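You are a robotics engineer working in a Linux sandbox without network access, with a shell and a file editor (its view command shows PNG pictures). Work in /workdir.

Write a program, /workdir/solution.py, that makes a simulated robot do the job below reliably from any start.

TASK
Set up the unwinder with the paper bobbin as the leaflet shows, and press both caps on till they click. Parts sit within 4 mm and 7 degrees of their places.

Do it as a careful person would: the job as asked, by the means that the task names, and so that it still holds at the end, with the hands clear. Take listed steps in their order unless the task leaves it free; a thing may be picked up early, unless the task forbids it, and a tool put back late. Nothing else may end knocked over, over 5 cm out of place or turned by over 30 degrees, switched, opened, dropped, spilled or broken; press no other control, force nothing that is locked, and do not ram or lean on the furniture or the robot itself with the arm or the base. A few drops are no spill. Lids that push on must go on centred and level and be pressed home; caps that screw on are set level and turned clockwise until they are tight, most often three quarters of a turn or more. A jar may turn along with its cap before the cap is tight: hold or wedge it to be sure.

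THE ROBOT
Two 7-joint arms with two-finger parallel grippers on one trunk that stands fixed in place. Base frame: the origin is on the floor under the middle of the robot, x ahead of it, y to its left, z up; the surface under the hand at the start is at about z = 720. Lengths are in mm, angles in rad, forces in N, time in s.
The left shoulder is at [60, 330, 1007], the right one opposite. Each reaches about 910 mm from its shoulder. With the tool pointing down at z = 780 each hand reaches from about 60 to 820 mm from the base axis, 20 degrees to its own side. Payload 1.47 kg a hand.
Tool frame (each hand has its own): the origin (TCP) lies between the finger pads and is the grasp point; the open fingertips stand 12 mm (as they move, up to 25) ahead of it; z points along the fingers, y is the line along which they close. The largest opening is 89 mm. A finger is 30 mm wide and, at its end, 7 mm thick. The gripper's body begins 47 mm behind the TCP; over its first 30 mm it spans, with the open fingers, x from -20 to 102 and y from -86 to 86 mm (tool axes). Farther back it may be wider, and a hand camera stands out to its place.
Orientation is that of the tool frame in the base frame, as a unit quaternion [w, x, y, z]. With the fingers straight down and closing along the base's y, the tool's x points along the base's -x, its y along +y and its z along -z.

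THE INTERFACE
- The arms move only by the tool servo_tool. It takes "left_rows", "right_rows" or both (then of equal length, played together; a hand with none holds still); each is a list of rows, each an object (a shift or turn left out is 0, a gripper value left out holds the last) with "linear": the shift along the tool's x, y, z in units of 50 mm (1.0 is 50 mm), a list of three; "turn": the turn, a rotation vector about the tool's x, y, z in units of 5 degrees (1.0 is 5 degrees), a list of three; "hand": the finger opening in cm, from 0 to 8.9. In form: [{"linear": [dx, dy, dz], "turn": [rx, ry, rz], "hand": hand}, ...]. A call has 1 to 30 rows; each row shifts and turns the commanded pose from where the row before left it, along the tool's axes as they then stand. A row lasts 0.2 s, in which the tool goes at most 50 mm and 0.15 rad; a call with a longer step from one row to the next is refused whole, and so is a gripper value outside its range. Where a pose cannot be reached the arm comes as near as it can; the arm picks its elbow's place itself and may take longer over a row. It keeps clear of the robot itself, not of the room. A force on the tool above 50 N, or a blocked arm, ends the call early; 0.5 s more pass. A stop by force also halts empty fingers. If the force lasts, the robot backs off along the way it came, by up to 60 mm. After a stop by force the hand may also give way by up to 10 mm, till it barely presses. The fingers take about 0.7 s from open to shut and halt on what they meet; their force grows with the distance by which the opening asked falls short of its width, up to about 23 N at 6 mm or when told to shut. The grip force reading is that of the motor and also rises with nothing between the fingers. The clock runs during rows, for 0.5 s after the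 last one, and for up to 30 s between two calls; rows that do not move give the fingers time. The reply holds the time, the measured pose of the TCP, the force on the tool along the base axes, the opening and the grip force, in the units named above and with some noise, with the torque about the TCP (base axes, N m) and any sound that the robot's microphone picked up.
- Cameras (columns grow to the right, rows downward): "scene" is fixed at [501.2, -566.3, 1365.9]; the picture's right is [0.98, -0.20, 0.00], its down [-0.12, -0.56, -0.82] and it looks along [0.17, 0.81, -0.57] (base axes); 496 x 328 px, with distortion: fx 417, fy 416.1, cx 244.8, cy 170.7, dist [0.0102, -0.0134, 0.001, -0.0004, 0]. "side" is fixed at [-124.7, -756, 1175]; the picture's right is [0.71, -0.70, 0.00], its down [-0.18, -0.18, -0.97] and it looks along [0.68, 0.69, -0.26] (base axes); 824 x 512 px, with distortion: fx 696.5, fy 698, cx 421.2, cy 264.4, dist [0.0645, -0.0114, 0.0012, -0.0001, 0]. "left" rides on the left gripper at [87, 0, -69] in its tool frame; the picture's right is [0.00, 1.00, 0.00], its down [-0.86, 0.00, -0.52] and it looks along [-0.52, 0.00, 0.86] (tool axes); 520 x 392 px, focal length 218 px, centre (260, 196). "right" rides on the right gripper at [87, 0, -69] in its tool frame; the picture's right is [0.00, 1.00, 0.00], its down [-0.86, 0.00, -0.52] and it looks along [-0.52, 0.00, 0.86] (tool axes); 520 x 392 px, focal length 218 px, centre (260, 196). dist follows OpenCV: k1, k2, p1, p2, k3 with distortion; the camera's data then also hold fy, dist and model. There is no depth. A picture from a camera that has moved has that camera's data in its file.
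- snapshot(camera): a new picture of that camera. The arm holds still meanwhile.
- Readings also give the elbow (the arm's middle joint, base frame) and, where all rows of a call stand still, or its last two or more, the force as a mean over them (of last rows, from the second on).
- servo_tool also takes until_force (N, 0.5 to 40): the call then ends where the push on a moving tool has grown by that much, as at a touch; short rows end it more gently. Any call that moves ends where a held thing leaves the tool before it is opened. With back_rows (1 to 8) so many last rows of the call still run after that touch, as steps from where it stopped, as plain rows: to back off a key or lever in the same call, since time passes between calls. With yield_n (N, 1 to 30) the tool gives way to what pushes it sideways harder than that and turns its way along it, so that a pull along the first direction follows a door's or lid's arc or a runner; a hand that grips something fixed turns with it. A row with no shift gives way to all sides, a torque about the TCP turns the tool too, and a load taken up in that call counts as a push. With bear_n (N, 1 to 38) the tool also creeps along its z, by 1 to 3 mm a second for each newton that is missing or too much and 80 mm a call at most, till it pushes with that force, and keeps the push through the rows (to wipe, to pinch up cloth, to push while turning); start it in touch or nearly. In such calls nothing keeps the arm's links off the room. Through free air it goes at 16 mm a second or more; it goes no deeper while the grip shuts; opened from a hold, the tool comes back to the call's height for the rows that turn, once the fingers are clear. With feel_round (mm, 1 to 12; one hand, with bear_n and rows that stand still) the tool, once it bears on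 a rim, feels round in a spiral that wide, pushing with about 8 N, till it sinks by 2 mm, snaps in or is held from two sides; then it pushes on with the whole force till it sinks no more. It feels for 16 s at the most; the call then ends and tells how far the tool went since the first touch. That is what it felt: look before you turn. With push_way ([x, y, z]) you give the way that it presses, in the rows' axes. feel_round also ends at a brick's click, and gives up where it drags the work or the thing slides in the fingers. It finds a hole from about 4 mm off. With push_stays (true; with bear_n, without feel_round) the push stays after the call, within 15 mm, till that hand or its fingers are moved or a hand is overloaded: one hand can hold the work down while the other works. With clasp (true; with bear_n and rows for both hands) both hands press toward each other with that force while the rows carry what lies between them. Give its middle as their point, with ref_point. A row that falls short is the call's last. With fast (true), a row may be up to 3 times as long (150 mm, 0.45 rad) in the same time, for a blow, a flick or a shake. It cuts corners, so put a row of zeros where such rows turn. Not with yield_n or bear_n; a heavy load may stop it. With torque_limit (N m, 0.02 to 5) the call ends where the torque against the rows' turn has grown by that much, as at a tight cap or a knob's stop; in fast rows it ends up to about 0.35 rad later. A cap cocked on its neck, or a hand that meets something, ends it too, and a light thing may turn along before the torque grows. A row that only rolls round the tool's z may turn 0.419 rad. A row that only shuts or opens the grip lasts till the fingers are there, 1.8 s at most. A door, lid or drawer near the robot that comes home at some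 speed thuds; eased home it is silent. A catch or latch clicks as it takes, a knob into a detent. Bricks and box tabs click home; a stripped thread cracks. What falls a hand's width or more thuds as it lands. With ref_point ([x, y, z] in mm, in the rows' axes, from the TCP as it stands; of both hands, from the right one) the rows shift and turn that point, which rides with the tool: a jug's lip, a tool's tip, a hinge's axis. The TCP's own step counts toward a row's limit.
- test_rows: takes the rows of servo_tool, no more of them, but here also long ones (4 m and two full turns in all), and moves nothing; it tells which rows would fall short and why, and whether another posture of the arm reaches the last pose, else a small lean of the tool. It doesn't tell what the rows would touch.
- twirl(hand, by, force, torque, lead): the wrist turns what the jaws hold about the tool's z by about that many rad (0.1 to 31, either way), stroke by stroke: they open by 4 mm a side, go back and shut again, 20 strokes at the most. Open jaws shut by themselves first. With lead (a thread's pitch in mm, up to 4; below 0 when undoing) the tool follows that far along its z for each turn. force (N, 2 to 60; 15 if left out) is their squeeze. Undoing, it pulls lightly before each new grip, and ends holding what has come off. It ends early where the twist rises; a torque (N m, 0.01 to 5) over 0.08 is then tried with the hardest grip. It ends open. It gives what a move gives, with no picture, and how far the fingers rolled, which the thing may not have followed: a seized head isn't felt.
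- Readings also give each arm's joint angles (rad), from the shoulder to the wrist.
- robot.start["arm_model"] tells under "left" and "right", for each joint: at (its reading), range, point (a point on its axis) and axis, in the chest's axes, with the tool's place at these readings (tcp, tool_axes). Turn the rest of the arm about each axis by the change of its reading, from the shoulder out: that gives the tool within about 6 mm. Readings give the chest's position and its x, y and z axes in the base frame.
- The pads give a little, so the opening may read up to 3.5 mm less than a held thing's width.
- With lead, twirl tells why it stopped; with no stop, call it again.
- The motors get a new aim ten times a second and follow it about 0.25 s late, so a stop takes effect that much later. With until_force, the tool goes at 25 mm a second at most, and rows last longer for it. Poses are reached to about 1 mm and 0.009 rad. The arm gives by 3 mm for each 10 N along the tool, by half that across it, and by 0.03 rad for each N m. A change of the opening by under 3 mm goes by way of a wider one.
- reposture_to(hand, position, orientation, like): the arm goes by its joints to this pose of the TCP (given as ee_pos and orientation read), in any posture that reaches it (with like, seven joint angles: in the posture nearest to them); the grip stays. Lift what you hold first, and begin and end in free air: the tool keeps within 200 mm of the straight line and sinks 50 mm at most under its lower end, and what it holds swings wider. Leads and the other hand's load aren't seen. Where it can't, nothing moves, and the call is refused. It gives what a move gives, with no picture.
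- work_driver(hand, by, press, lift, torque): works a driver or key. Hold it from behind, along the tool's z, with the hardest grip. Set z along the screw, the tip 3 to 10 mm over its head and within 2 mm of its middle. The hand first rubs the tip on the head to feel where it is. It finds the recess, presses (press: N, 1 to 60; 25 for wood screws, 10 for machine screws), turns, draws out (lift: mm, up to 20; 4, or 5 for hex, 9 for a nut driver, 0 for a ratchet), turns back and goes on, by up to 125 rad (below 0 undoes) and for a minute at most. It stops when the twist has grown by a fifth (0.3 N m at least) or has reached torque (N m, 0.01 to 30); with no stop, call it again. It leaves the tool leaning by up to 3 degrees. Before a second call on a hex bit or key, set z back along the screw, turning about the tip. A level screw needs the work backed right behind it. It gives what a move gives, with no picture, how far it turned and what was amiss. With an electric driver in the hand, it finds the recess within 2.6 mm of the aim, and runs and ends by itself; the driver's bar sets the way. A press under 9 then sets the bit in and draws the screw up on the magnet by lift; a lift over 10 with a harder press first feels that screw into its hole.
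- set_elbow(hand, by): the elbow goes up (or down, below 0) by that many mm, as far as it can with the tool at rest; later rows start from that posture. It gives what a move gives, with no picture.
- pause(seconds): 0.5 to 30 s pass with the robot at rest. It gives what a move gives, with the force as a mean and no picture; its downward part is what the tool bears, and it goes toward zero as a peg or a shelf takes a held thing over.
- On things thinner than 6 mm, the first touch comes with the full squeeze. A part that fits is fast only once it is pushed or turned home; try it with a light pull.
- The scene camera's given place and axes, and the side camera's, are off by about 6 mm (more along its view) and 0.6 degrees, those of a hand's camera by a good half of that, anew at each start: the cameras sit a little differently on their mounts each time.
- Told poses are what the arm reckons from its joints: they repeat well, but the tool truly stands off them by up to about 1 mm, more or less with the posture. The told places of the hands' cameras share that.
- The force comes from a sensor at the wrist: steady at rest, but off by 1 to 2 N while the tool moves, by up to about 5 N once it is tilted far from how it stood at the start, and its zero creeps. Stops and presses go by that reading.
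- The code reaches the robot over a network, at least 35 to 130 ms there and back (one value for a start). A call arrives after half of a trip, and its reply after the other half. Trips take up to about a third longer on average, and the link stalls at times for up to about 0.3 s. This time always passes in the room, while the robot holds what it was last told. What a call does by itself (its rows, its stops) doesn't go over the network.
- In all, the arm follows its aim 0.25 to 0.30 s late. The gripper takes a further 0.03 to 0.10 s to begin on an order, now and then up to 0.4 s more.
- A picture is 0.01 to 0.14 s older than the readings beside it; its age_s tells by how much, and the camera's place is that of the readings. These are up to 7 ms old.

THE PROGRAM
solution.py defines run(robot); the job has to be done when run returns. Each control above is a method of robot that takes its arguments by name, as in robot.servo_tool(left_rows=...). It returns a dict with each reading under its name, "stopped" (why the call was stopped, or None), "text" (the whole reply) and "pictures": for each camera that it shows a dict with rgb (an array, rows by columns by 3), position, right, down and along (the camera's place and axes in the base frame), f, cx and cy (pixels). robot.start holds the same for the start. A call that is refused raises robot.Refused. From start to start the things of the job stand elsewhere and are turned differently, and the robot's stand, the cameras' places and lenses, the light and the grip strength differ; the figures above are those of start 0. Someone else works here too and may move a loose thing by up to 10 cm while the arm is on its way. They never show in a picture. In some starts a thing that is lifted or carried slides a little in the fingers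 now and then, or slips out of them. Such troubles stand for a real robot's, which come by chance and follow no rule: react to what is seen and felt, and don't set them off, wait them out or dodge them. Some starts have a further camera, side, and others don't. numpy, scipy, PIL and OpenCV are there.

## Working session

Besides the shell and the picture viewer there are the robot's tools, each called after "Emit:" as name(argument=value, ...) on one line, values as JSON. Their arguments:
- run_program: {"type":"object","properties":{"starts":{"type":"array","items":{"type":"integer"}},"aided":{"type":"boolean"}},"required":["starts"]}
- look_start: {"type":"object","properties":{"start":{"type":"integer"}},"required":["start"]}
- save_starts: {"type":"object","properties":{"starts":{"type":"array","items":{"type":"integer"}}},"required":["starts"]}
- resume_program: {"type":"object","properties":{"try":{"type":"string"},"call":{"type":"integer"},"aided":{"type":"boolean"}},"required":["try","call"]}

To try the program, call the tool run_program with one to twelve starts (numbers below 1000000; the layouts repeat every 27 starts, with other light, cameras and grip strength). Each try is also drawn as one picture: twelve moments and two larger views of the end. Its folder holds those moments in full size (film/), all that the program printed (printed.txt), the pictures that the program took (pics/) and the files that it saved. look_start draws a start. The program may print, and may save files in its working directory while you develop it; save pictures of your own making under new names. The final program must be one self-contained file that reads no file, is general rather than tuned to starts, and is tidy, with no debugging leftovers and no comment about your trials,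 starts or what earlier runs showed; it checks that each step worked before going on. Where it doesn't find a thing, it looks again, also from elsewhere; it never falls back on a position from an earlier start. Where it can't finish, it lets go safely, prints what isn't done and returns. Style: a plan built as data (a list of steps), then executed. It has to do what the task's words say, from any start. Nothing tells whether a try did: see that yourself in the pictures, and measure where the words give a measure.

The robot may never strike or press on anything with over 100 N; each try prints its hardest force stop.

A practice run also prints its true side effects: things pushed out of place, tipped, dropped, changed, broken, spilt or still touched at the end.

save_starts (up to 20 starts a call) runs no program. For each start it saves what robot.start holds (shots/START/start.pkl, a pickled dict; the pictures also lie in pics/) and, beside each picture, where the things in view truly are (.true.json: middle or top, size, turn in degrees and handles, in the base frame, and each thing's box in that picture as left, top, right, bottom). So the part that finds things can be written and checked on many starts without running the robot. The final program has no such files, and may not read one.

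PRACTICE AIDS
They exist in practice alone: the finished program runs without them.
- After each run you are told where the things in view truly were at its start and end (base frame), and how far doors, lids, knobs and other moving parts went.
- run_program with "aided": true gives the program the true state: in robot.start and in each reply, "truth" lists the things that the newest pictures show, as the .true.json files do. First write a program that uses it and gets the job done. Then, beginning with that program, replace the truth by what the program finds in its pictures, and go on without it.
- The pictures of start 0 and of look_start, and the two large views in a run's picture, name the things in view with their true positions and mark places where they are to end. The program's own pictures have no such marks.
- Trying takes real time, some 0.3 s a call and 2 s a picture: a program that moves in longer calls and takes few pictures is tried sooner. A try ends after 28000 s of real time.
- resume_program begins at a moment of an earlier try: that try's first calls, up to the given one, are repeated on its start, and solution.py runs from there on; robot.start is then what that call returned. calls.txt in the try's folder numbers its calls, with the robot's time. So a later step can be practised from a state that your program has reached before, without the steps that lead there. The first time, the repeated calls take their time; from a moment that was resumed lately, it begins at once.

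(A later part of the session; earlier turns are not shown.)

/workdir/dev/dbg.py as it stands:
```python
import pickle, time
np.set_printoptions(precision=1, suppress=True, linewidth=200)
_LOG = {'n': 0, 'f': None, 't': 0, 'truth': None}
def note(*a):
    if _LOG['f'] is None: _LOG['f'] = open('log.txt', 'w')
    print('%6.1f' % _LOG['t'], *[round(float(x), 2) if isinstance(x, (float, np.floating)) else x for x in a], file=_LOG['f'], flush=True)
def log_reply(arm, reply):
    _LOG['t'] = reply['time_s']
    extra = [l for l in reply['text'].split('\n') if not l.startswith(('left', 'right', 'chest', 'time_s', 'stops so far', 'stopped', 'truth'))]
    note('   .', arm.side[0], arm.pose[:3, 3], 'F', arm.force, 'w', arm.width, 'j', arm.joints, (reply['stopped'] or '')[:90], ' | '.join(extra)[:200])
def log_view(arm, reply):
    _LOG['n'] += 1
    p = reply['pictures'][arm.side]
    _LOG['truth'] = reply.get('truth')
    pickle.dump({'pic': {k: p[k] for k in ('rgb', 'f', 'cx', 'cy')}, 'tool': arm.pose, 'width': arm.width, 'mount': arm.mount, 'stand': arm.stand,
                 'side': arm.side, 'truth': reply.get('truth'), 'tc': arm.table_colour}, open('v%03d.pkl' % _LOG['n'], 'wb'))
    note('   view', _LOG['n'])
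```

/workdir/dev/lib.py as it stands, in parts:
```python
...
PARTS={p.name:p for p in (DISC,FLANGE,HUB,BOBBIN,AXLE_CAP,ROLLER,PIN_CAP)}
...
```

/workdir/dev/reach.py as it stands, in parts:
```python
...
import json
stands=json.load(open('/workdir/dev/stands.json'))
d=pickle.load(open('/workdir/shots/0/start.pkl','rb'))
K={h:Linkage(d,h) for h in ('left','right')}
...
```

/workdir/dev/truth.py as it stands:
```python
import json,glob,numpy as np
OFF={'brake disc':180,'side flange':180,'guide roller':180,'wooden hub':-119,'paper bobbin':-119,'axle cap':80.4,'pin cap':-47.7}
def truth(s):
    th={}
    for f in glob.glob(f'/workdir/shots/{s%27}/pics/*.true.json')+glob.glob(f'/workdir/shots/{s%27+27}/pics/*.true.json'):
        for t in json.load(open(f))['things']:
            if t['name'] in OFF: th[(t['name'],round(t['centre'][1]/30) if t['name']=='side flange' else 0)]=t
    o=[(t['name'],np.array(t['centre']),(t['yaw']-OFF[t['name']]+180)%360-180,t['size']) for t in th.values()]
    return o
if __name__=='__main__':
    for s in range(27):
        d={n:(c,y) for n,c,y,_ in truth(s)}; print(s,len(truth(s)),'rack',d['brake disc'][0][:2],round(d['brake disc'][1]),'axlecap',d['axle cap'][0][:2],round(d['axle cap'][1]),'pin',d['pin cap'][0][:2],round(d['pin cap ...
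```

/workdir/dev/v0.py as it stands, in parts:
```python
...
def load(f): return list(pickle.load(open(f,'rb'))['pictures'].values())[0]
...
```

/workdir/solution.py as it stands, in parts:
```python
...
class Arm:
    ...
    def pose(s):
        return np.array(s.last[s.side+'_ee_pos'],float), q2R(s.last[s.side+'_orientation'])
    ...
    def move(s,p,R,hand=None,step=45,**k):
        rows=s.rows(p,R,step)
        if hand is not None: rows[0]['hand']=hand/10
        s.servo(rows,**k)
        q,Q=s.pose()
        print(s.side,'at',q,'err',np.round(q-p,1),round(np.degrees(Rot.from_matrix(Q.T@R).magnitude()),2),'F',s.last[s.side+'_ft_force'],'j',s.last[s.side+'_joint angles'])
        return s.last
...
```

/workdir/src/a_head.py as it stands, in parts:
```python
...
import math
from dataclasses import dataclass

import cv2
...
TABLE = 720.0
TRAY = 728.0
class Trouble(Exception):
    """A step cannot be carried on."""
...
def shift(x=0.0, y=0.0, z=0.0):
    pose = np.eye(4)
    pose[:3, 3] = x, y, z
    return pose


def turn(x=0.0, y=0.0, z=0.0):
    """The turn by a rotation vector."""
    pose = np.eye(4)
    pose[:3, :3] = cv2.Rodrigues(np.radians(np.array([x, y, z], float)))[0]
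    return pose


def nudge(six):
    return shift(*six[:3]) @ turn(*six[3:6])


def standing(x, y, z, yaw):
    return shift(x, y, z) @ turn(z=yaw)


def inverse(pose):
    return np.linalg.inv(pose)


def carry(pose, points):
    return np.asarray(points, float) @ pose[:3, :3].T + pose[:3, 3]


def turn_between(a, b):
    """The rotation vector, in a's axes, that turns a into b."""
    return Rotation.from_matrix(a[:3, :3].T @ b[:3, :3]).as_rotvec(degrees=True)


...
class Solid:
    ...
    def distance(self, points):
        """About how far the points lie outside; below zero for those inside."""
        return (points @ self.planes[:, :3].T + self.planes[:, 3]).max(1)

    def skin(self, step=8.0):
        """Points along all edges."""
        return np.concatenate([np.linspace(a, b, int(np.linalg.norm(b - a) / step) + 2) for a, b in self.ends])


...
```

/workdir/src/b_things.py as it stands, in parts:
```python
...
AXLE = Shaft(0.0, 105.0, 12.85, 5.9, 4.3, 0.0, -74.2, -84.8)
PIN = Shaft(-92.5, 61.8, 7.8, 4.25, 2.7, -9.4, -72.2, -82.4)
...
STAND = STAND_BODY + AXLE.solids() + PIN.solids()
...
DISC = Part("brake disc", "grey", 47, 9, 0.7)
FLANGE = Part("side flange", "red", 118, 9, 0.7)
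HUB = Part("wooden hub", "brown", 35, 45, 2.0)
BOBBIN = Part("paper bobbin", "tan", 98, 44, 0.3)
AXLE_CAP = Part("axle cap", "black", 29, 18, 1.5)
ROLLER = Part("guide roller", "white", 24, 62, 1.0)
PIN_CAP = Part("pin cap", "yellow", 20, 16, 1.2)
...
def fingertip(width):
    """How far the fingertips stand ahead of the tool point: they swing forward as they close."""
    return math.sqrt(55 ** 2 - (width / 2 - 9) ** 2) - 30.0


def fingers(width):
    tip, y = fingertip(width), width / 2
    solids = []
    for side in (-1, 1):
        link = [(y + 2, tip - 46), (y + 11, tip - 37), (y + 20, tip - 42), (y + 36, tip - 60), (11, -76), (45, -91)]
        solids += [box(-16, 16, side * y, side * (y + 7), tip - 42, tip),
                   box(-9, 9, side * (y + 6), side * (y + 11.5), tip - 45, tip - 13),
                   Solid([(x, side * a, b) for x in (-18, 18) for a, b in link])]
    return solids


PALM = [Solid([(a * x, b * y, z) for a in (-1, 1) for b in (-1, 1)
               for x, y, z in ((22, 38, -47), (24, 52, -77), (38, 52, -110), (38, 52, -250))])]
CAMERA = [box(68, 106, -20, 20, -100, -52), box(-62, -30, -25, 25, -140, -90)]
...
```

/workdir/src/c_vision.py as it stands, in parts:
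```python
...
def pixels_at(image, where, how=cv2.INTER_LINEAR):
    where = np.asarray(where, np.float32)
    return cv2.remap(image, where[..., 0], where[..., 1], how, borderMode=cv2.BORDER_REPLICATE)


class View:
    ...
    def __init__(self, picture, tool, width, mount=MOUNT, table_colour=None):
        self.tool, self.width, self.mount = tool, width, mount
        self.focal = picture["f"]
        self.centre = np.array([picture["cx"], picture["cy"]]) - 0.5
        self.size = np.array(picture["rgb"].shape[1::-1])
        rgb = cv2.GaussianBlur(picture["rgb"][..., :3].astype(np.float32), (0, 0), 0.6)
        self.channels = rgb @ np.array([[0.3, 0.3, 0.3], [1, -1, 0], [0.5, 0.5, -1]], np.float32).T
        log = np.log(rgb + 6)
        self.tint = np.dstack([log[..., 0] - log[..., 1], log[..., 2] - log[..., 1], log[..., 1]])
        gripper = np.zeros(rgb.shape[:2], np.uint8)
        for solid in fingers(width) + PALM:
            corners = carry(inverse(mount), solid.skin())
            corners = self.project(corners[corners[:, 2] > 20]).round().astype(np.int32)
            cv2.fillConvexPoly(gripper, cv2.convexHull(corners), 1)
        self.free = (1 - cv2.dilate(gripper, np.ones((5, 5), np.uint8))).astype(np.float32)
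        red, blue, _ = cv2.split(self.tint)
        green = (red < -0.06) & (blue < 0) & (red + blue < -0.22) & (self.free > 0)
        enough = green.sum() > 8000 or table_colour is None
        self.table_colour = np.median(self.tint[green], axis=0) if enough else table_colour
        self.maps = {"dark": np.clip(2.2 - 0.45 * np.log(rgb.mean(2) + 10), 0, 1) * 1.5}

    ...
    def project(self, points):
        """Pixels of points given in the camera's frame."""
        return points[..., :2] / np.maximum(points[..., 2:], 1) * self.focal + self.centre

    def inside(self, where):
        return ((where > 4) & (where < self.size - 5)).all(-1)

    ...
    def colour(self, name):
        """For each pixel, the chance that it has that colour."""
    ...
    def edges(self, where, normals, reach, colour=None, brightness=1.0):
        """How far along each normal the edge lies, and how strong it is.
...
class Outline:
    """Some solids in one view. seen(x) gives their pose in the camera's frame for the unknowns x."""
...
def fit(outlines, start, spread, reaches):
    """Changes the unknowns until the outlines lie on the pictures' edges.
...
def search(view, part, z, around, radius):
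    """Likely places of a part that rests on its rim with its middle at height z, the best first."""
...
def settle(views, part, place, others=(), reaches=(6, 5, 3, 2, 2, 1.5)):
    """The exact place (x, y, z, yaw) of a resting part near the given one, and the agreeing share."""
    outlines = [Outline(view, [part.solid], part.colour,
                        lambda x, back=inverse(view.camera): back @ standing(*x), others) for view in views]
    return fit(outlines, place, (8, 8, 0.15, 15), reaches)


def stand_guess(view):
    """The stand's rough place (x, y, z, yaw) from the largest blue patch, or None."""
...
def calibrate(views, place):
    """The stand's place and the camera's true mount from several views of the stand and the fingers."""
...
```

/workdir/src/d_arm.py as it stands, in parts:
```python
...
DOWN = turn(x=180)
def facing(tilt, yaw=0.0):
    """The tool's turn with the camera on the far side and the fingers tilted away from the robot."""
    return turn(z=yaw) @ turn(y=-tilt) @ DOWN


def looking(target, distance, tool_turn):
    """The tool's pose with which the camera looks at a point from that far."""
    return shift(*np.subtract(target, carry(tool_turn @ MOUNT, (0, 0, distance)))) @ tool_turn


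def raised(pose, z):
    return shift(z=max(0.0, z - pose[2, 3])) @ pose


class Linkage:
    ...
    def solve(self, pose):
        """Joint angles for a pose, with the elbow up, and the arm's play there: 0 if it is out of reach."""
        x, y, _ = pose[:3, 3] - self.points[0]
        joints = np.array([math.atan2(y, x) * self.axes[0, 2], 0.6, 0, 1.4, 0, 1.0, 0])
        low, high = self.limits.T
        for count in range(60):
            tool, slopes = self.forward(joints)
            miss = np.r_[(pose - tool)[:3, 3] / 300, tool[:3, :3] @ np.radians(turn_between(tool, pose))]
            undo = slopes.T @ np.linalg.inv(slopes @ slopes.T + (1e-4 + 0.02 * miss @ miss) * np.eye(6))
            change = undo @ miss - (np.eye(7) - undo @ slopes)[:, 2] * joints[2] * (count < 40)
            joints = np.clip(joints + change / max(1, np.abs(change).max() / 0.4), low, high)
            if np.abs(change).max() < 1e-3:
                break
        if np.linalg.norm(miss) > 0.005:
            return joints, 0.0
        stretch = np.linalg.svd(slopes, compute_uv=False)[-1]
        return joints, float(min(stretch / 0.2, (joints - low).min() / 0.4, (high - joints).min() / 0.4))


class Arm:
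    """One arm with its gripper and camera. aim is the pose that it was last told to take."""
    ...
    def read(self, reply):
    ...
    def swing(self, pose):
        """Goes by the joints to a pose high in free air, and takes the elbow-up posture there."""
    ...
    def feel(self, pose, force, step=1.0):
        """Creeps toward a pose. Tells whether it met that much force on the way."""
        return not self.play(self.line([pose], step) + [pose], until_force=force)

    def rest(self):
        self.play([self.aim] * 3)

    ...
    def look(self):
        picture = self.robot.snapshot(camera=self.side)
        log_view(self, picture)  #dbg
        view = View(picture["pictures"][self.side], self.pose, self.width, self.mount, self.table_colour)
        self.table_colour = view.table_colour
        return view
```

```bash
cd /workdir; python3 - <<'E'
s=open('src/a_head.py').read()
s=s.replace("from dataclasses import dataclass\n","from dataclasses import dataclass, replace\nfrom functools import cached_property, lru_cache\n")
s=s.replace('''    def skin(self, step=8.0):
        """Points along all edges."""
        return np.concatenate([np.linspace(a, b, int(np.linalg.norm(b - a) / step) + 2) for a, b in self.ends])
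''','''    @cached_property
    def skin(self):
        """Points along all edges."""
        points = [np.linspace(a, b, int(np.linalg.norm(b - a) / 8) + 2) for a, b in self.ends]
        return np.unique(np.concatenate(points).round(3), axis=0)
''')
s+='''

def gap(solids, pose, obstacles):
    """About the least distance between solids at a pose and (solid, pose) obstacles; 50 if it is more."""
    least = 50.0
    for other, place in obstacles:
        across = inverse(place) @ pose
        for solid in solids:
            corners = carry(across, solid.points)
            if np.r_[corners.min(0) - other.points.max(0), other.points.min(0) - corners.max(0)].max() < least:
                least = min(least, other.distance(carry(across, solid.skin)).min(),
                            solid.distance(carry(inverse(across), other.skin)).min())
    return least
'''
open('src/a_head.py','w').write(s)
s=open('src/b_things.py').read()
s=s.replace('''def fingers(width):
''','''@lru_cache
def fingers(width):
''')
open('src/b_things.py','w').write(s)
s=open('src/c_vision.py').read()
s=s.replace("solid.skin()","solid.skin")
open('src/c_vision.py','w').write(s)
s=open('src/d_arm.py').read()
s=s.replace('''            change = undo @ miss - (np.eye(7) - undo @ slopes)[:, 2] * joints[2] * (count < 40)
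''','''            twist = joints * (0, 0, 0.5, 0, 0.25, 0, 0.1) * (count < 40)
            change = undo @ miss - (np.eye(7) - undo @ slopes) @ twist
''')
open('src/d_arm.py','w').write(s)
E
cat > src/e_plan.py <<'E'


# ---------------------------------------------------------------- the plan

SIDEWAYS = turn(z=-90) @ DOWN


@dataclass(frozen=True)
class FaceGrip:
    """The fingers on a part's two faces; their tips end that far from its axis."""
    clear: float

    def choices(self, part):
        """The tool's pose in the part's frame, the tilts with which it may pick so, and the width held."""
        yield shift(z=self.clear + fingertip(part.length)) @ DOWN, (25, 35, 15, 45, 5, 55), part.length


@dataclass(frozen=True)
class RimGrip:
    """The fingers across a part's diameter, that far back from the face that goes on first."""
    inset: float

    def choices(self, part):
        for lean, tilt in ((0, 0), (5, 0), (10, 0), (0, 8), (5, 8), (15, 0), (0, 15), (10, 8), (20, 0), (25, 0), (15, 10)):
            dip = 32 * math.sin(math.radians(lean))
            depth = min(7.0, part.radius - 5 - dip - (part.radius + 11) * math.sin(math.radians(tilt)))
            if depth + dip * min(part.length / 64, 0.5) >= 2.5:
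                yield finger_corner(part.length / 2 - self.inset, -depth, lean, 2 * part.radius), (tilt,), 2 * part.radius


def finger_corner(y, z, lean, width):
    """The tool's pose astride the y axis, leaning along it, with the fingertips' leading corners at (y, z)."""
    return shift(0, y, z) @ turn(x=lean) @ SIDEWAYS @ shift(16, 0, -fingertip(width))


@dataclass(frozen=True)
class Step:
    """Puts a part on a shaft. seat is the y, in the stand's frame, where its leading face belongs."""
    part: Part
    shaft: Shaft
    seat: float
    grip: object
    side: str               # the arm of choice
    short: float = 0.0      # the fingers must let go that far before the seat, and push it home
    clicks: bool = False

    def place(self, face):
        """The part's pose in the stand's frame with its leading face at that y."""
        return shift(self.shaft.x, face - self.part.length / 2, self.shaft.z)


PLAN = [
    Step(DISC, AXLE, 0.0, FaceGrip(15.5), "left"),
    Step(FLANGE, AXLE, -9.0, FaceGrip(27.0), "left"),
    Step(HUB, AXLE, -18.0, RimGrip(8.0), "right"),
    Step(BOBBIN, AXLE, -18.0, FaceGrip(22.0), "right", short=17.0),
    Step(FLANGE, AXLE, -63.0, FaceGrip(51.5), "left"),
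    Step(AXLE_CAP, AXLE, -74.2, RimGrip(3.0), "right", clicks=True),
    Step(ROLLER, PIN, -9.4, RimGrip(15.0), "left"),
    Step(PIN_CAP, PIN, -72.2, RimGrip(2.0), "right", clicks=True),
]
BEFORE_TIP = 7.0
HOVER = 70.0


@dataclass
class Way:
    """How one arm picks a part and puts it on."""
    arm: Arm
    grip: np.ndarray        # the tool's pose in the part's frame
    width: float
    tilt: float             # the tool's turn about the part's axis at the pick
    roll: float             # and on the shaft

    @property
    def opening(self):
        return self.width + (20 if self.grip[1, 1] else 12)

    def tool(self, place):
        return place @ turn(y=-self.tilt) @ self.grip


class Bench:
    """What is known to stand on the bench, and the planning round it."""

    def __init__(self, stand, wall):
        self.stand, self.wall = stand, wall
        self.mounted = []       # steps that are done
        self.loose = []         # (part, pose)

    def fixed(self):
        return ([(solid, self.stand) for solid in STAND]
                + [(step.part.solid, self.stand @ step.place(step.seat)) for step in self.mounted])

    def lying(self, but=()):
        return [(part.solid, pose) for part, pose in self.loose if all(pose is not other for other in but)]

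    def room(self, tool, opening, obstacles):
        """How far the hand keeps from the obstacles, the table and the wall."""
        solids = fingers(opening) + PALM + CAMERA
        points = carry(tool, np.concatenate([solid.points for solid in solids]))
        wrist = carry(tool, (0, 0, -250))
        return min(gap(solids, tool, obstacles), points[:, 2].min() - TABLE,
                   self.wall - 15 - max(points[:, 1].max(), wrist[1] + 80))

    def pick_play(self, way, place):
        """The arm's play at a pick; 0 if the hand has no room there."""
        tool, obstacles = way.tool(place), self.fixed() + self.lying([place])
        hover = tool @ shift(z=-HOVER)
        if any(self.room(pose, way.opening, obstacles) < 4 for pose in (tool, tool @ shift(z=-35), hover,
                                                                        shift(z=40) @ tool, shift(z=80) @ tool)):
            return 0.0
        return min(way.arm.linkage.solve(pose)[1] for pose in (tool, hover))

    def put_play(self, way, step, obstacles):
        """The arm's play along the shaft; 0 if the hand or the part has no room there."""
        first, last = (self.stand @ step.place(face) for face in (step.shaft.tip - BEFORE_TIP, step.seat - step.short))
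        hold = turn(y=-way.roll) @ way.grip
        tools = [first @ hold, last @ hold, last @ hold @ shift(z=-30)]
        if (gap([step.part.solid], first, obstacles) < 5
                or any(self.room(tool, way.width + 6, obstacles) < 5 for tool in tools)
                or any(self.room(tool, way.width + 6, self.fixed()) < 1 for tool in tools)):
            return 0.0
        return min(way.arm.linkage.solve(tool)[1] for tool in tools[:2])

    def way(self, arms, step, place, ignoring=()):
        """The first way that leaves the arm good play, else the one with the most; None if there is none."""
        ways = []
        for arm in sorted(arms, key=lambda arm: arm.side != step.side):
            for grip, tilts, width in step.grip.choices(step.part):
                picks = [Way(arm, grip, width, tilt, 0) for tilt in tilts]
                play, way = choose(picks, lambda way: self.pick_play(way, place))
                if play > 0:
                    puts = [replace(way, roll=roll) for roll in (25, 35, 15, 45, 55, 65, 75)]
                    later, way = choose(puts, lambda way: self.put_play(way, step, self.lying([place, *ignoring])))
                    ways.append((min(play, later), way))
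                    if ways[-1][0] >= 1:
                        return way
        play, way = max(ways, key=lambda entry: entry[0], default=(0, None))
        return way if play > 0.3 else None


def choose(options, play):
    """The first option with a play of 1 or more, else the one with the most, and that play."""
    best = (0.0, None)
    for option in options:
        best = max(best, (play(option), option), key=lambda entry: entry[0])
        if best[0] >= 1:
            break
    return best
E
cat > dev/t2.py <<'E'
from lib import *
import json,types
stands=json.load(open('/workdir/dev/stands.json'))
d=pickle.load(open('/workdir/shots/0/start.pkl','rb'))
log_reply=lambda *a:0
import lib; lib.log_reply=log_reply
R=types.SimpleNamespace(start=d); arms=[Arm(R,h) for h in('left','right')]
for s in map(int,sys.argv[1:]) if sys.argv[1:] else range(27):
    y=round((stands[str(s)][1]-6)/50)*50+6
    B=Bench(standing(707,y,720,0),y+483); B.loose=[(PARTS[n],standing(c[0],c[1],TRAY+PARTS[n].radius,yaw)) for n,c,yaw,_ in truth(s)]
    out=[]; t=time.time()
    for st in PLAN:
        i=min((i for i,(p,_) in enumerate(B.loose) if p is st.part),key=lambda i:B.loose[i][1][1,3]); pl=B.loose[i][1]
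        w=B.way(arms,st,pl)
        if w is None: out.append('NONE        ')
        else: out.append('%s%2d/%2d/%2d %.1f'%(w.arm.side[0],round(np.degrees(np.arcsin(w.grip[1,2]))),w.tilt,w.roll,min(B.pick_play(w,pl),B.put_play(w,st,B.lying([pl])))))
        del B.loose[i]; B.mounted.append(st)
    print('%2d'%s,'%3d'%y,'|'.join(out),round(time.time()-t,1))
E
python3 dev/t2.py
```

```text
 0 156 l 0/25/25 1.5|l 0/25/25 1.6|NONE        |r 0/25/25 1.2|l 0/25/25 1.6|r 0/ 0/25 1.3|l 0/ 0/25 1.1|r 0/ 0/25 1.8 1.1
 1 156 l 0/25/25 1.2|l 0/25/25 1.6|r 0/ 0/35 1.3|r 0/25/25 1.2|l 0/25/25 1.7|r 0/ 0/25 1.3|l 0/ 0/25 1.1|r 0/ 0/25 1.8 0.5
 2 106 l 0/25/25 1.5|l 0/25/25 1.7|r 0/ 0/25 1.3|r 0/25/25 1.4|l 0/25/25 1.6|r 5/ 0/25 1.0|l 0/ 0/25 1.3|r 0/ 0/25 1.6 0.6
 3  56 l 0/15/25 1.5|l 0/25/25 1.5|r 0/ 0/25 1.5|r 0/25/25 1.6|l 0/25/25 1.5|r 0/ 8/25 1.4|l 0/ 0/25 1.4|r 0/ 0/25 1.6 0.7
 4 206 l 0/15/25 1.5|l 0/25/25 1.4|r 0/ 8/45 1.0|r 0/35/35 1.0|l 0/25/25 1.5|r 0/15/35 1.1|l 0/ 0/35 1.1|r 5/ 0/25 1.0 1.2
 5  56 l 0/15/25 1.5|l 0/25/25 1.5|r 0/ 0/25 1.4|r 0/25/25 1.5|l 0/25/25 1.5|r 0/ 0/25 1.3|l 0/ 0/25 1.4|r 0/ 0/25 1.6 0.6
 6  56 l 0/25/25 1.1|l 0/25/25 1.5|r 0/ 0/25 1.6|r 0/25/25 1.6|l 0/25/25 1.5|r 0/ 0/25 1.6|l 0/ 0/25 1.4|r 0/ 0/25 1.6 0.5
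 7 106 l 0/15/25 1.6|l 0/25/25 1.6|r 0/ 0/25 1.3|r 0/25/25 1.4|l 0/25/25 1.5|r 0/ 0/25 1.6|l 0/ 0/25 1.3|r 0/ 0/25 1.8 0.6
 8 106 l 0/15/25 1.6|l 0/25/25 1.6|r 0/ 0/25 1.2|r 0/25/25 1.3|l 0/25/25 1.5|r 0/ 0/25 1.5|l 0/ 0/25 1.3|r 0/ 0/25 1.7 0.6
 9  56 l 0/25/25 1.4|l 0/25/25 1.5|r 0/ 0/25 1.6|r 0/25/25 1.5|l 0/25/25 1.5|r 0/ 0/25 1.7|l 0/ 0/25 1.4|r 0/ 0/25 1.6 0.5
10  56 l 0/15/25 1.5|l 0/25/25 1.4|r 0/ 0/25 1.6|r 0/25/25 1.6|l 0/25/25 1.5|r 0/ 0/25 1.7|l 0/ 0/25 1.4|r 0/ 0/25 1.6 0.6
11 206 l 0/25/25 1.5|l 0/25/25 1.5|r 0/ 0/45 1.0|r 0/25/35 1.2|l 0/25/25 1.6|r 0/ 0/35 1.3|l 0/ 0/35 1.1|r 0/ 0/25 1.6 0.7
12  56 l 0/25/25 1.4|l 0/25/25 1.5|r 0/ 0/25 1.6|r 0/25/25 1.6|l 0/25/25 1.5|r 0/ 0/25 1.7|l 0/ 0/25 1.4|r 0/ 0/25 1.6 0.5
13 106 l 0/15/25 1.6|l 0/25/25 1.6|r 0/ 0/25 1.3|r 0/25/25 1.4|l 0/25/25 1.5|r 0/ 0/25 1.6|l 0/ 0/25 1.3|r 0/ 0/25 1.8 0.5
14 256 l 0/25/25 1.1|l 0/25/25 1.4|r10/ 0/45 1.1|r 0/25/45 1.0|l 0/25/25 1.5|r 0/ 0/45 1.0|l 0/ 0/35 1.0|r 0/ 0/25 1.3 1.2
15 106 l 0/15/25 1.4|l 0/25/25 1.3|r 0/ 0/25 1.3|r 0/25/25 1.4|l 0/25/25 1.4|r 0/ 0/25 1.6|l 0/ 0/25 1.3|r 0/ 0/25 1.8 0.5
16  56 l 0/25/25 1.2|l 0/25/25 1.5|r 0/ 0/25 1.5|r 0/25/25 1.5|l 0/25/25 1.5|r 0/ 0/25 1.5|l 0/ 0/25 1.4|r 0/ 0/25 1.6 0.5
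17 156 l 0/25/25 1.5|l 0/25/25 1.6|r 0/ 0/35 1.3|r 0/25/25 1.2|l 0/25/25 1.5|r 0/ 0/25 1.3|l 0/ 0/25 1.1|r 0/ 0/25 1.8 0.5
18 106 l 0/15/25 1.5|l 0/25/25 1.5|r 0/ 0/25 1.3|r 0/25/25 1.4|l 0/25/25 1.4|r 0/ 0/25 1.6|l 0/ 0/25 1.3|r 0/ 0/25 1.8 0.6
19 206 l 0/25/25 1.2|l 0/25/25 1.5|r 0/ 0/45 1.0|r 0/25/35 1.2|l 0/25/25 1.6|r 0/ 0/35 1.3|l 0/ 0/35 1.1|r 0/ 0/25 1.5 0.7
20 206 l 0/15/25 1.4|l 0/25/25 1.3|r 0/ 0/45 1.0|r 0/25/35 1.2|l 0/25/25 1.4|r 0/ 0/35 1.3|l 0/ 0/35 1.1|r 0/ 0/25 1.6 0.7
21  56 l 0/15/25 1.3|l 0/25/25 1.3|r 0/ 0/25 1.3|r 0/25/25 1.3|l 0/25/25 1.3|r 0/ 0/25 1.4|l 0/ 0/25 1.4|r 0/ 0/25 1.6 0.5
22 206 l 0/15/25 1.5|l 0/25/25 1.5|r 5/ 0/35 1.1|r 0/35/35 1.2|l 0/25/25 1.6|r 0/ 8/35 1.3|l 0/ 0/35 1.1|r 0/ 0/25 1.4 0.9
23 206 l 0/25/25 1.1|l 0/25/25 1.5|r 0/ 0/45 1.0|r 0/25/35 1.2|l 0/25/25 1.6|r 0/ 0/35 1.3|l 0/ 0/35 1.1|r 0/ 0/25 1.6 0.7
24  56 l 0/15/25 1.5|l 0/25/25 1.5|NONE        |r 0/25/25 1.6|l 0/25/25 1.4|r 0/ 0/25 1.5|l 0/ 0/25 1.4|r 0/ 0/25 1.6 1.1
25 206 l 0/25/25 1.5|l 0/25/25 1.5|r15/ 0/25 1.0|r 0/45/35 1.0|l 0/25/25 1.4|r10/ 0/25 1.1|l 0/ 0/35 1.1|r 0/ 0/25 1.2 1.1
26 106 l 0/25/25 1.2|l 0/25/25 1.7|r 0/ 0/25 1.3|r 0/25/25 1.4|l 0/25/25 1.7|r 0/ 0/25 1.6|l 0/ 0/25 1.3|r 0/ 0/25 1.8 0.5
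```

```bash
cd /workdir; cat >> src/c_vision.py <<'E'


def wall_beside(view, stand):
    """The y at which the table ends on the left of the stand, or as far as it is seen."""
    ys = np.arange(stand[1, 3] + 100, stand[1, 3] + 800, 4)
    points = np.array([(x, y, TABLE) for y in ys for x in stand[0, 3] + np.arange(-120, 180, 10)])
    flat = view.project(carry(inverse(view.camera), points)).reshape(len(ys), -1, 2)
    green = (pixels_at(view.colour("green"), flat) * view.inside(flat)).mean(1)
    return float(ys[np.cumsum(green - 0.3).argmax()])


def in_hand(view, part, held, spread, others=()):
    """A held part's pose in the tool's frame, near the given one, and the agreeing share."""
    outline = Outline(view, [part.solid], part.colour, lambda x: inverse(view.mount) @ held @ nudge(x), others)
    x, share = fit([outline], np.zeros(6), spread, (8, 6, 4, 3, 2, 2))
    return held @ nudge(x), share
E
cat > src/f_job.py <<'E'


# ---------------------------------------------------------------- the job

CARRY = 915.0       # the underside of a carried part clears everything on the bench


class Job:
    def __init__(self, robot):
        self.left, self.right = self.arms = [Arm(robot, "left"), Arm(robot, "right")]
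        self.bench = None
        self.busy = None

    # ------------------------------------------------------------ getting about

    def parking(self, arm):
        y = self.bench.stand[1, 3] if self.bench else 100.0
        return shift(400, y + 270 if arm is self.left else -330, 1060) @ facing(15)

    def use(self, arm):
        """Sends the other arm out of the way."""
        if self.busy not in (None, arm):
            self.travel(self.busy, self.parking(self.busy))
        self.busy = arm

    def travel(self, arm, pose, opening=None):
        """Takes the empty hand up, across and down to a pose."""
        if arm.pose[2, 3] < 975:
            arm.move(raised(arm.aim, 980))
        above = raised(pose, 980)
        while arm.linkage.solve(above)[1] < 0.4 and above[0, 3] > 450:
            above = shift(x=-30) @ above
        arm.swing(above)
        arm.move(pose, opening=opening)

    # ------------------------------------------------------------ finding things

    def find_stand(self):
        for arm in self.arms:
            y = arm.aim[1, 3]
            if abs(y) > 340:
                arm.move(shift(y=math.copysign(330, y) - y) @ arm.aim)
        self.right.swing(self.parking(self.right))
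        self.use(self.left)
        for y in (200, 50, 300):
            self.travel(self.left, shift(550, y, 1060) @ facing(28), OPEN)
            overview = self.left.look()
            place = stand_guess(overview)
            if place is not None and self.measure_stand(self.left, place):
                overview.mount = self.left.mount
                self.bench = Bench(self.left.stand, wall_beside(overview, self.left.stand))
                note('wall', self.bench.wall - self.bench.stand[1, 3])  #dbg
                return place
        raise Trouble("the stand is not to be seen")

    def measure_stand(self, arm, place):
        """Fixes where the stand is for this arm, and how its camera is mounted."""
        target, views = carry(standing(*place), (-25, -45, 80)), []
        turned = 0 if arm is self.left else 25
        for tilt, yaw, distance in ((30, 0, 230), (60, 10, 215), (40, 50, 215), (20, 15, 205)):
            arm.move(raised(looking(target, distance, facing(tilt, yaw + turned)), 890))
            views.append(arm.look())
        place, mount, share = calibrate(views, place)
        note('stand', arm.side, place, (inverse(MOUNT) @ mount)[:3, 3], share)  #dbg
        if share < 0.7:
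            return False
        arm.stand, arm.mount = standing(*place), mount
        return True

    def survey(self, arm, parts):
        """Looks down on this arm's side of the stand and notes the loose parts there."""
        side = 1 if arm is self.left else -1
        middle = carry(self.bench.stand, (-10, 215 if side > 0 else -270, 0))
        self.use(arm)
        self.travel(arm, looking(middle - (70, 0, 0), 360, facing(28)), OPEN)
        view = arm.look()
        self.bench.loose = [(part, pose) for part, pose in self.bench.loose
                            if (pose[1, 3] - self.bench.stand[1, 3]) * side < 0]
        for part in set(parts):
            found = []
            for merit, place in search(view, part, TRAY + part.radius, middle, 200):
                place, share = settle([view], part, place, self.bench.fixed())
                note('  cand', part.name, place, merit, share)  #dbg
                if (place[1] - self.bench.stand[1, 3]) * side > 0 and merit * share > 0.35:
                    found.append((merit * share, standing(*place)))
            found.sort(key=lambda entry: -entry[0])
            self.bench.loose += [(part, pose) for _, pose in found[:parts.count(part)]]

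    # ------------------------------------------------------------ handling a part

    def pick(self, step):
        part = step.part
        places = [pose for kind, pose in self.bench.loose if kind is part]
        place = min(places, key=lambda pose: pose[1, 3])
        way = self.bench.way(self.arms, step, place)
        if way is None:
            raise Trouble("no way")
        arm = way.arm
        self.use(arm)
        self.travel(arm, way.tool(place) @ shift(z=-HOVER), way.opening)
        view = arm.look()
        yaw = math.degrees(math.atan2(place[1, 0], place[0, 0]))
        found, share = settle([view], part, (*place[:3, 3], yaw), self.bench.fixed() + self.bench.lying([place]))
        note('hover', part.name, arm.side, way.tilt, way.roll, found, found - (*place[:3, 3], yaw), share)  #dbg
        self.bench.loose = [entry for entry in self.bench.loose if entry[1] is not place]
        place = standing(*found)
        tool = way.tool(place)
        arm.move(tool @ shift(z=-45))
        if arm.feel(tool, 5, 3):
            raise Trouble("met something")
        arm.rest()
        held = inverse(arm.pose) @ place @ turn(y=-way.tilt)
        arm.grip(0)
        note('gripped', arm.width, way.width, (way.grip @ held)[:3, 3])  #dbg
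        return way, held

    def fetch(self, step, way, held):
        arm, part = way.arm, step.part
        ideal = inverse(way.grip)
        lift = CARRY + part.radius - (arm.aim @ held)[2, 3]
        arm.move(shift(z=20) @ arm.aim, step=7)
        arm.move(shift(z=lift - 20) @ arm.aim, step=25)
        spread = (5, 0.5, 5, 2, 0.01, 2) if way.grip[1, 1] else (0.5, 4, 4, 5, 0.01, 2)
        seen, share = in_hand(arm.look(), part, ideal, spread)
        note('in hand', (way.grip @ seen)[:3, 3], turn_between(ideal, seen), share, arm.width)  #dbg
        before = arm.stand @ step.place(step.shaft.tip - BEFORE_TIP) @ turn(y=-way.roll) @ way.grip
        above = shift(z=CARRY + part.radius - TABLE - step.shaft.z) @ before
        arm.move(above, shift(z=25) @ before, step=25)
        arm.move(before, step=8)
        seen, share = in_hand(arm.look(), part, ideal, spread)
        note('in hand', (way.grip @ seen)[:3, 3], turn_between(ideal, seen), share, arm.width)  #dbg
        return ideal

    def thread(self, step, way, held):
        arm = way.arm
        offset = np.zeros(3)

        def tool(face):
            return arm.stand @ shift(*offset) @ step.place(face) @ turn(y=-way.roll) @ inverse(held)

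        def face():
            return carry(inverse(arm.stand) @ arm.pose @ held, (0, step.part.length / 2, 0))

        goal = step.seat - step.short
        arm.rest()
        zero = arm.force
        for attempt in range(5):
            met = arm.feel(tool(goal + (0 if step.short else 4)), 25 if step.clicks and attempt else 8, 1.5)
            arm.rest()
            note('thread', step.part.name, met, face() - (step.shaft.x, goal, step.shaft.z), arm.force - zero)  #dbg
            if not met or (face()[1] > goal - 1.5 and (attempt or not step.clicks)):
                break
        arm.grip(way.width + 6)
        arm.move(arm.aim @ shift(z=-60), step=15)

    def push_home(self, step, arm, roll):
        def tool(face):
            return arm.stand @ step.place(face) @ turn(y=-roll) @ finger_corner(-step.part.length / 2, -2, 20, 44)
        start = tool(step.seat - step.short - 10)
        arm.move(shift(z=40) @ arm.aim, shift(z=100) @ start, opening=44)
        arm.move(start, step=20)
        met = arm.feel(tool(step.seat + 4), 10, 1.5)
        note('push', met, (inverse(tool(step.seat)) @ arm.pose)[:3, 3])  #dbg
        arm.move(start, shift(z=60) @ start, step=20)

    def run(self):
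        place = self.find_stand()
        self.use(self.right)
        self.travel(self.right, looking(carry(standing(*place), (-25, -45, 80)), 260, facing(30, 25)), OPEN)
        self.measure_stand(self.right, place)
        self.survey(self.right, [step.part for step in PLAN])
        self.survey(self.left, [step.part for step in PLAN])
        for step in PLAN:
            way, held = self.pick(step)
            held = self.fetch(step, way, held)
            self.thread(step, way, held)
            if step.short:
                self.push_home(step, way.arm, way.roll)
            way.arm.look()
            self.bench.mounted.append(step)
        self.travel(self.busy, self.parking(self.busy), OPEN)


def run(robot):
    try:
        Job(robot).run()
    except Trouble as trouble:
        print(trouble)
E
cat > build.py <<'E'
import glob,sys
final='final' in sys.argv
parts=[open(f).read() for f in sorted(glob.glob('/workdir/src/*.py'))]
if not final: parts.insert(1,'\n'+open('/workdir/dev/dbg.py').read())
s=''.join(parts)
if final: s=''.join(l for l in s.splitlines(True) if not l.rstrip().endswith('#dbg'))
compile(s,'solution.py','exec'); open('/workdir/solution.py','w').write(s); print(len(s.splitlines()),'lines')
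E
python3 build.py
```

```text
1007 lines
```

Emit:
run_program(starts=[1], aided=true)

```text
start 1: the program crashed; ended at 140 s after 76 calls; force stops 0; side effects: none; picture: runs/009_start1/film.png
truly, at the start (base frame, mm): brake disc middle [709.0, 361.0, 752.0], turned -172.0 degrees; side flange middle [798.0, 409.0, 787.0], turned -172.0 degrees; wooden hub middle [637.0, -138.0, 746.0], turned -111.0 degrees; paper bobbin middle [767.0, -128.0, 777.0], turned -111.0 degrees; side flange middle [808.0, 340.0, 787.0], turned -172.0 degrees; guide roller middle [654.0, 354.0, 740.0], turned -172.0 degrees; axle cap middle [702.0, -212.0, 742.0], turned 88.0 degrees; pin cap middle [637.0, -219.0, 738.0], turned -40.0 degrees; bobbin cradle middle [716.0, -164.0, 730.0], turned -83.0 degrees
truly, at the end (base frame, mm): brake disc middle [705.0, 151.0, 825.0], turned 163.0 degrees; side flange middle [798.0, 409.0, 787.0], turned -99.0 degrees; wooden hub middle [637.0, -138.0, 746.0], turned -111.0 degrees; paper bobbin middle [767.0, -128.0, 777.0], turned -111.0 degrees; side flange middle [705.0, 142.0, 825.0], turned 0.0 degrees; guide roller middle [654.0, 354.0, 740.0], turned -98.0 degrees; axle cap middle [702.0, -212.0, 742.0], turned 88.0 degrees; pin cap middle [637.0, -219.0, 738.0], turned -40.0 degrees; flange rack middle [754.0, 367.0, 739.0], turned -82.0 degrees; leaflet middle [1019.0, 179.0, 853.0], turned -87.0 degrees; bobbin cradle middle [716.0, -164.0, 730.0], turned -83.0 degrees; orange packet middle [655.0, -450.0, 728.0], turned -6.0 degrees
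Traceback (most recent call last):
  File "solution.py", line 1005, in run
    Job(robot).run()
    ~~~~~~~~~~~~~~^^
  File "solution.py", line 993, in run
    way, held = self.pick(step)
                ~~~~~~~~~^^^^^^
  File "solution.py", line 913, in pick
    place = min(places, key=lambda pose: pose[1, 3])
ValueError: min() iterable argument is empty
```

```bash
cd /workdir; grep -v '   view' runs/009_start1/log.txt | grep -v cand | cut -c1-220 | awk '/hover/{p=1} p||!/   \. /' ; grep cand runs/009_start1/log.txt | head -32
```

```text
  18.3 stand left [704.6 155.2 719.3  -0.2] [-3.3  0.1 -0. ] 0.95
  18.3 wall 480.0
  37.6 stand right [705.4 156.2 720.8   0.1] [-0.6  0.5  4.1] 0.94
  58.8 hover brake disc left 25 25 [708.4 359.9 751.5   8.7] [-0.2 -0.2 -0.   1.3] 0.94
  60.2    . l [672.6 354.6 828.5] F [-0.4  0.3 -0.4] w 28.8 j [ 0.   0.4 -0.1  2.1 -0.1  0.2  0.2]  
  64.0    . l [691.5 357.3 787.7] F [-0.4  0.2 -0.1] w 28.8 j [ 0.   0.6 -0.1  2.  -0.1  0.1  0.2]  
  65.2    . l [691.4 357.2 787.7] F [-0.3  0.1  0. ] w 28.8 j [ 0.   0.6 -0.1  2.  -0.1  0.1  0.2]  
  66.5    . l [691.4 357.2 787.7] F [-0.5 -0.1  0. ] w 9.2 j [ 0.   0.6 -0.1  2.  -0.1  0.1  0.2]  
  66.5 gripped 9.2 9 [0.2 0.2 0.2]
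  68.1    . l [691.4 357.3 807.8] F [-0.7  0.2 -0.7] w 9.2 j [ 0.   0.5 -0.1  2.  -0.1  0.2  0.2]  
  70.5    . l [691.5 357.3 974.8] F [-0.4  0.2 -0.6] w 9.2 j [-0.   0.3 -0.   1.9 -0.1  0.6  0.2]  
  70.5 in hand [1.5 0.1 1.4] [0.1 0.  0.2] 1.0 9.2
  74.9    . l [686.9  59.  885.5] F [-0.5  0.4 -0.5] w 9.2 j [ 0.4  0.6  0.   1.7 -0.4  0.6  0.7]  
  76.8    . l [687.3  59.2 860.6] F [-0.3  0.4 -0.1] w 9.2 j [ 0.4  0.6  0.   1.7 -0.4  0.5  0.7]  
  76.8 in hand [1.7 0.1 1.7] [-0.   0.   0.2] 1.0 9.2
  78.2    . l [687.3  59.1 860.8] F [-0.5  0.5 -0.5] w 9.2 j [ 0.4  0.6  0.   1.7 -0.4  0.5  0.7]  
  84.8    . l [687.5 103.3 861.1] F [-1.4 -0.2  0. ] w 8.8 j [ 0.4  0.5  0.   1.8 -0.4  0.5  0.7]  
  91.5    . l [687.6 148.7 861.3] F [-1.7 -0.1 -0.3] w 8.8 j [ 0.3  0.5  0.   1.8 -0.3  0.4  0.6]  
  93.1    . l [687.4 150.5 861.2] F [-0.3 -4.1 -0.3] w 8.8 j [ 0.3  0.5  0.   1.8 -0.3  0.4  0.6]  
  94.3    . l [687.4 150.5 861.2] F [-0.2 -4.2 -0.3] w 8.8 j [ 0.3  0.5  0.   1.8 -0.3  0.4  0.6]  
  94.3 thread brake disc False [-0.1 -0.5  0.3] [ 0.3 -4.7  0.2]
  96.0    . l [687.4 150.5 861.2] F [-0.4  0.2 -0.2] w 14.8 j [ 0.3  0.5  0.   1.8 -0.3  0.4  0.6]  
  98.0    . l [661.8 154.9 915.1] F [-0.3  0.6 -0.6] w 14.8 j [ 0.3  0.3  0.1  1.9 -0.3  0.5  0.5]  
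  99.6    . l [662.8 154.8 979.7] F [-0.3  0.4 -0.6] w 14.8 j [ 0.2  0.2  0.1  1.8 -0.2  0.6  0.5]  
 100.8    . l [756.7 330.9 981. ] F [-0.2  0.5  0.2] w 14.8 j [ 0.   0.5 -0.   1.5 -0.1  0.7  0.2]  
 102.4    . l [755.8 331.2 897.1] F [-0.2  0.2 -0.3] w 28.8 j [ 0.   0.6 -0.   1.6 -0.1  0.5  0.2]  
 102.4 hover side flange left 25 25 [808.3 338.  787.    7.7] [1.3 0.1 0.  0. ] 0.9
 103.8    . l [768.2 332.7 874.4] F [-0.5  0.4 -0.4] w 28.8 j [ 0.   0.6 -0.   1.6 -0.1  0.5  0.2]  
 107.7    . l [786.7 335.2 833.4] F [-0.4  0.4 -0.3] w 28.8 j [ 0.   0.8 -0.   1.5 -0.1  0.5  0.2]  
 108.9    . l [786.7 335.1 833.6] F [-0.3  0.5 -0.3] w 28.8 j [ 0.   0.8 -0.   1.5 -0.1  0.5  0.2]  
 109.9    . l [786.7 335.1 833.6] F [-0.3  0.4 -0.3] w 9.2 j [ 0.   0.8 -0.   1.5 -0.1  0.5  0.2]  
 109.9 gripped 9.2 9 [0.2 0.  0.4]
 111.5    . l [787.2 335.2 854.3] F [-0.4  0.5 -1.1] w 9.2 j [ 0.   0.7 -0.   1.5 -0.1  0.5  0.2]  
 114.0    . l [ 786.8  335.3 1020.7] F [-0.4  0.4 -1.3] w 9.2 j [ 0.   0.6 -0.   1.2 -0.1  0.9  0.2]  
 114.0 in hand [0.5 0.  1.9] [ 0.   0.  -0.1] 0.98 9.2
 118.6    . l [682.1  58.6 896.1] F [-0.4  0.2 -0.7] w 8.8 j [ 0.5  0.5 -0.   1.7 -0.3  0.6  0.7]  
 120.4    . l [682.5  59.  871. ] F [-0.6  0.1 -0.9] w 8.8 j [ 0.5  0.6 -0.   1.7 -0.3  0.5  0.7]  
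 120.4 in hand [0.3 0.1 1.7] [ 0.1  0.  -0.1] 1.0 8.8
 121.8    . l [682.6  59.  871.2] F [-0.7  0.  -0.8] w 8.8 j [ 0.5  0.6 -0.   1.7 -0.3  0.5  0.7]  
 128.4    . l [682.6 103.9 871.4] F [ 1.  -0.1 -0.4] w 8.8 j [ 0.4  0.5 -0.   1.8 -0.3  0.5  0.6]  
 134.9    . l [682.6 141.7 871.5] F [ 0.8 -4.4 -1.7] w 8.8 j [ 0.3  0.5 -0.   1.9 -0.3  0.4  0.5]  
 136.1    . l [682.6 141.7 871.5] F [ 0.6 -4.3 -1.7] w 8.8 j [ 0.3  0.5 -0.   1.9 -0.3  0.4  0.5]  
 136.1 thread side flange False [ 0.1 -0.6  0.3] [ 1.3 -4.3 -0.9]
 137.6    . l [682.6 141.7 871.4] F [-0.7  0.2 -0.3] w 14.4 j [ 0.3  0.5 -0.   1.9 -0.3  0.4  0.5]  
 139.6    . l [657.1 145.7 925.4] F [-0.5  0.3 -0.4] w 14.4 j [ 0.3  0.3  0.   1.9 -0.3  0.5  0.5]  
  43.1   cand axle cap [ 701.8 -211.7  742.5    7.6] 0.87 1.0
  43.1   cand axle cap [489.8 -47.5 742.5  90.4] 0.59 0.42
  43.1   cand axle cap [ 490.7 -102.7  742.5   74.3] 0.57 0.44
  43.1   cand axle cap [ 488.3 -129.2  742.5   10.4] 0.54 0.38
  43.1   cand brake disc [ 706.6 -215.7  751.5  -14.2] 0.64 0.45
  43.1   cand brake disc [493.1 -50.8 751.5 -76.7] 0.64 0.48
  43.1   cand brake disc [ 494.4 -110.2  751.5   83. ] 0.63 0.3
  43.1   cand brake disc [493.7  -7.2 751.5 -87.6] 0.56 0.6
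  43.1   cand paper bobbin [ 768.7 -127.6  777.     7.1] 0.76 0.76
  43.1   cand paper bobbin [ 630.7 -150.6  777.   -84.1] 0.48 0.43
  43.1   cand paper bobbin [ 768.7 -127.6  777.     7.1] 0.47 0.76
  43.1   cand paper bobbin [ 655.6 -187.1  777.     7.2] 0.45 0.33
  43.1   cand pin cap [ 636.5 -219.1  738.     3.1] 0.92 1.0
  43.1   cand pin cap [ 777.9 -115.5  738.   -82.5] 0.3 0.25
  43.1   cand pin cap [ 772.9 -155.3  738.    -2.7] 0.26 0.25
  43.1   cand wooden hub [ 641.  -137.6  745.5   21. ] 0.61 0.48
  43.1   cand wooden hub [ 635.6 -122.1  745.5    8.6] 0.42 0.54
  43.1   cand wooden hub [ 703.1 -205.7  745.5   12.3] 0.4 0.27
  43.1   cand wooden hub [ 646.4 -179.6  745.5   10.2] 0.35 0.12
  43.1   cand guide roller [ 489.9 -220.4  740.    -0.1] 0.33 0.39
  43.1   cand guide roller [ 471.9 -237.1  740.   -48. ] 0.26 0.12
  43.1   cand guide roller [ 490.3 -337.9  740.     0.1] 0.23 0.43
  43.1   cand guide roller [ 490.  -177.6  740.     0. ] 0.21 0.36
  53.0   cand axle cap [719.6 359.7 742.5 -11.1] 0.64 0.46
  53.0   cand axle cap [488.7 447.6 742.5   1.5] 0.62 0.52
  53.0   cand axle cap [490.  271.4 742.5 -85.9] 0.59 0.27
  53.0   cand axle cap [490.4 253.7 742.5 -93. ] 0.58 0.24
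  53.0   cand side flange [797.5 407.4 787.    8. ] 0.94 0.69
  53.0   cand side flange [807.  338.  787.    7.7] 0.85 0.76
  53.0   cand side flange [798.6 407.6 787.    8. ] 0.82 0.71
  53.0   cand side flange [807.2 338.  787.    7.6] 0.75 0.75
  53.0   cand brake disc [708.7 360.1 751.5   7.3] 0.85 1.0
```

```bash
cd /workdir; grep -n 'view' runs/009_start1/log.txt | tr -s ' \n' ' '; cat > dev/t3.py <<'E'
from lib import *
v=view('009',10)
print(v.table_colour)
ims=[v.rgb]+[np.dstack([(255*v.colour(c)).astype(np.uint8)]*3) for c in ('brown','tan','wood')]
ims=[cv2.resize(i[40:280,140:380],None,fx=2,fy=2,interpolation=cv2.INTER_CUBIC) for i in ims]
row2=[cv2.resize(view('009',n).rgb[:,64:456],(480,480),interpolation=cv2.INTER_CUBIC) for n in (12,14,16,19)]
Image.fromarray(np.vstack([np.hstack(ims),np.hstack(row2)])).save('/workdir/m1.png')
for n,c,y,_ in truth(1):
    p=v.project(carry(inverse(v.camera),c+(0,0,PARTS[n].radius*.8)))
    if v.inside(p): print(n,p,(v.tint-v.table_colour)[int(p[1]),int(p[0])])
E
python3 dev/t3.py
```

```text
6: 8.9 view 1 8: 11.3 view 2 10: 13.4 view 3 12: 16.0 view 4 14: 18.3 view 5 23: 30.4 view 6 25: 32.6 view 7 27: 35.3 view 8 29: 37.6 view 9 34: 43.1 view 10 62: 53.0 view 11 89: 58.8 view 12 98: 70.5 view 13 102: 76.8 view 14 112: 98.0 view 15 116: 102.4 view 16 125: 114.0 view 17 129: 120.4 view 18 138: 139.6 view 19 [-0.14 -0.16  5.07]
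wooden hub [275.12 187.35] [ 0.45 -0.13 -0.29]
paper bobbin [270.14  75.39] [ 0.3  -0.15  0.25]
axle cap [325.62 142.46] [ 0.17  0.18 -0.53]
pin cap [328.14 187.01] [ 0.2  -0.41  0.36]
```

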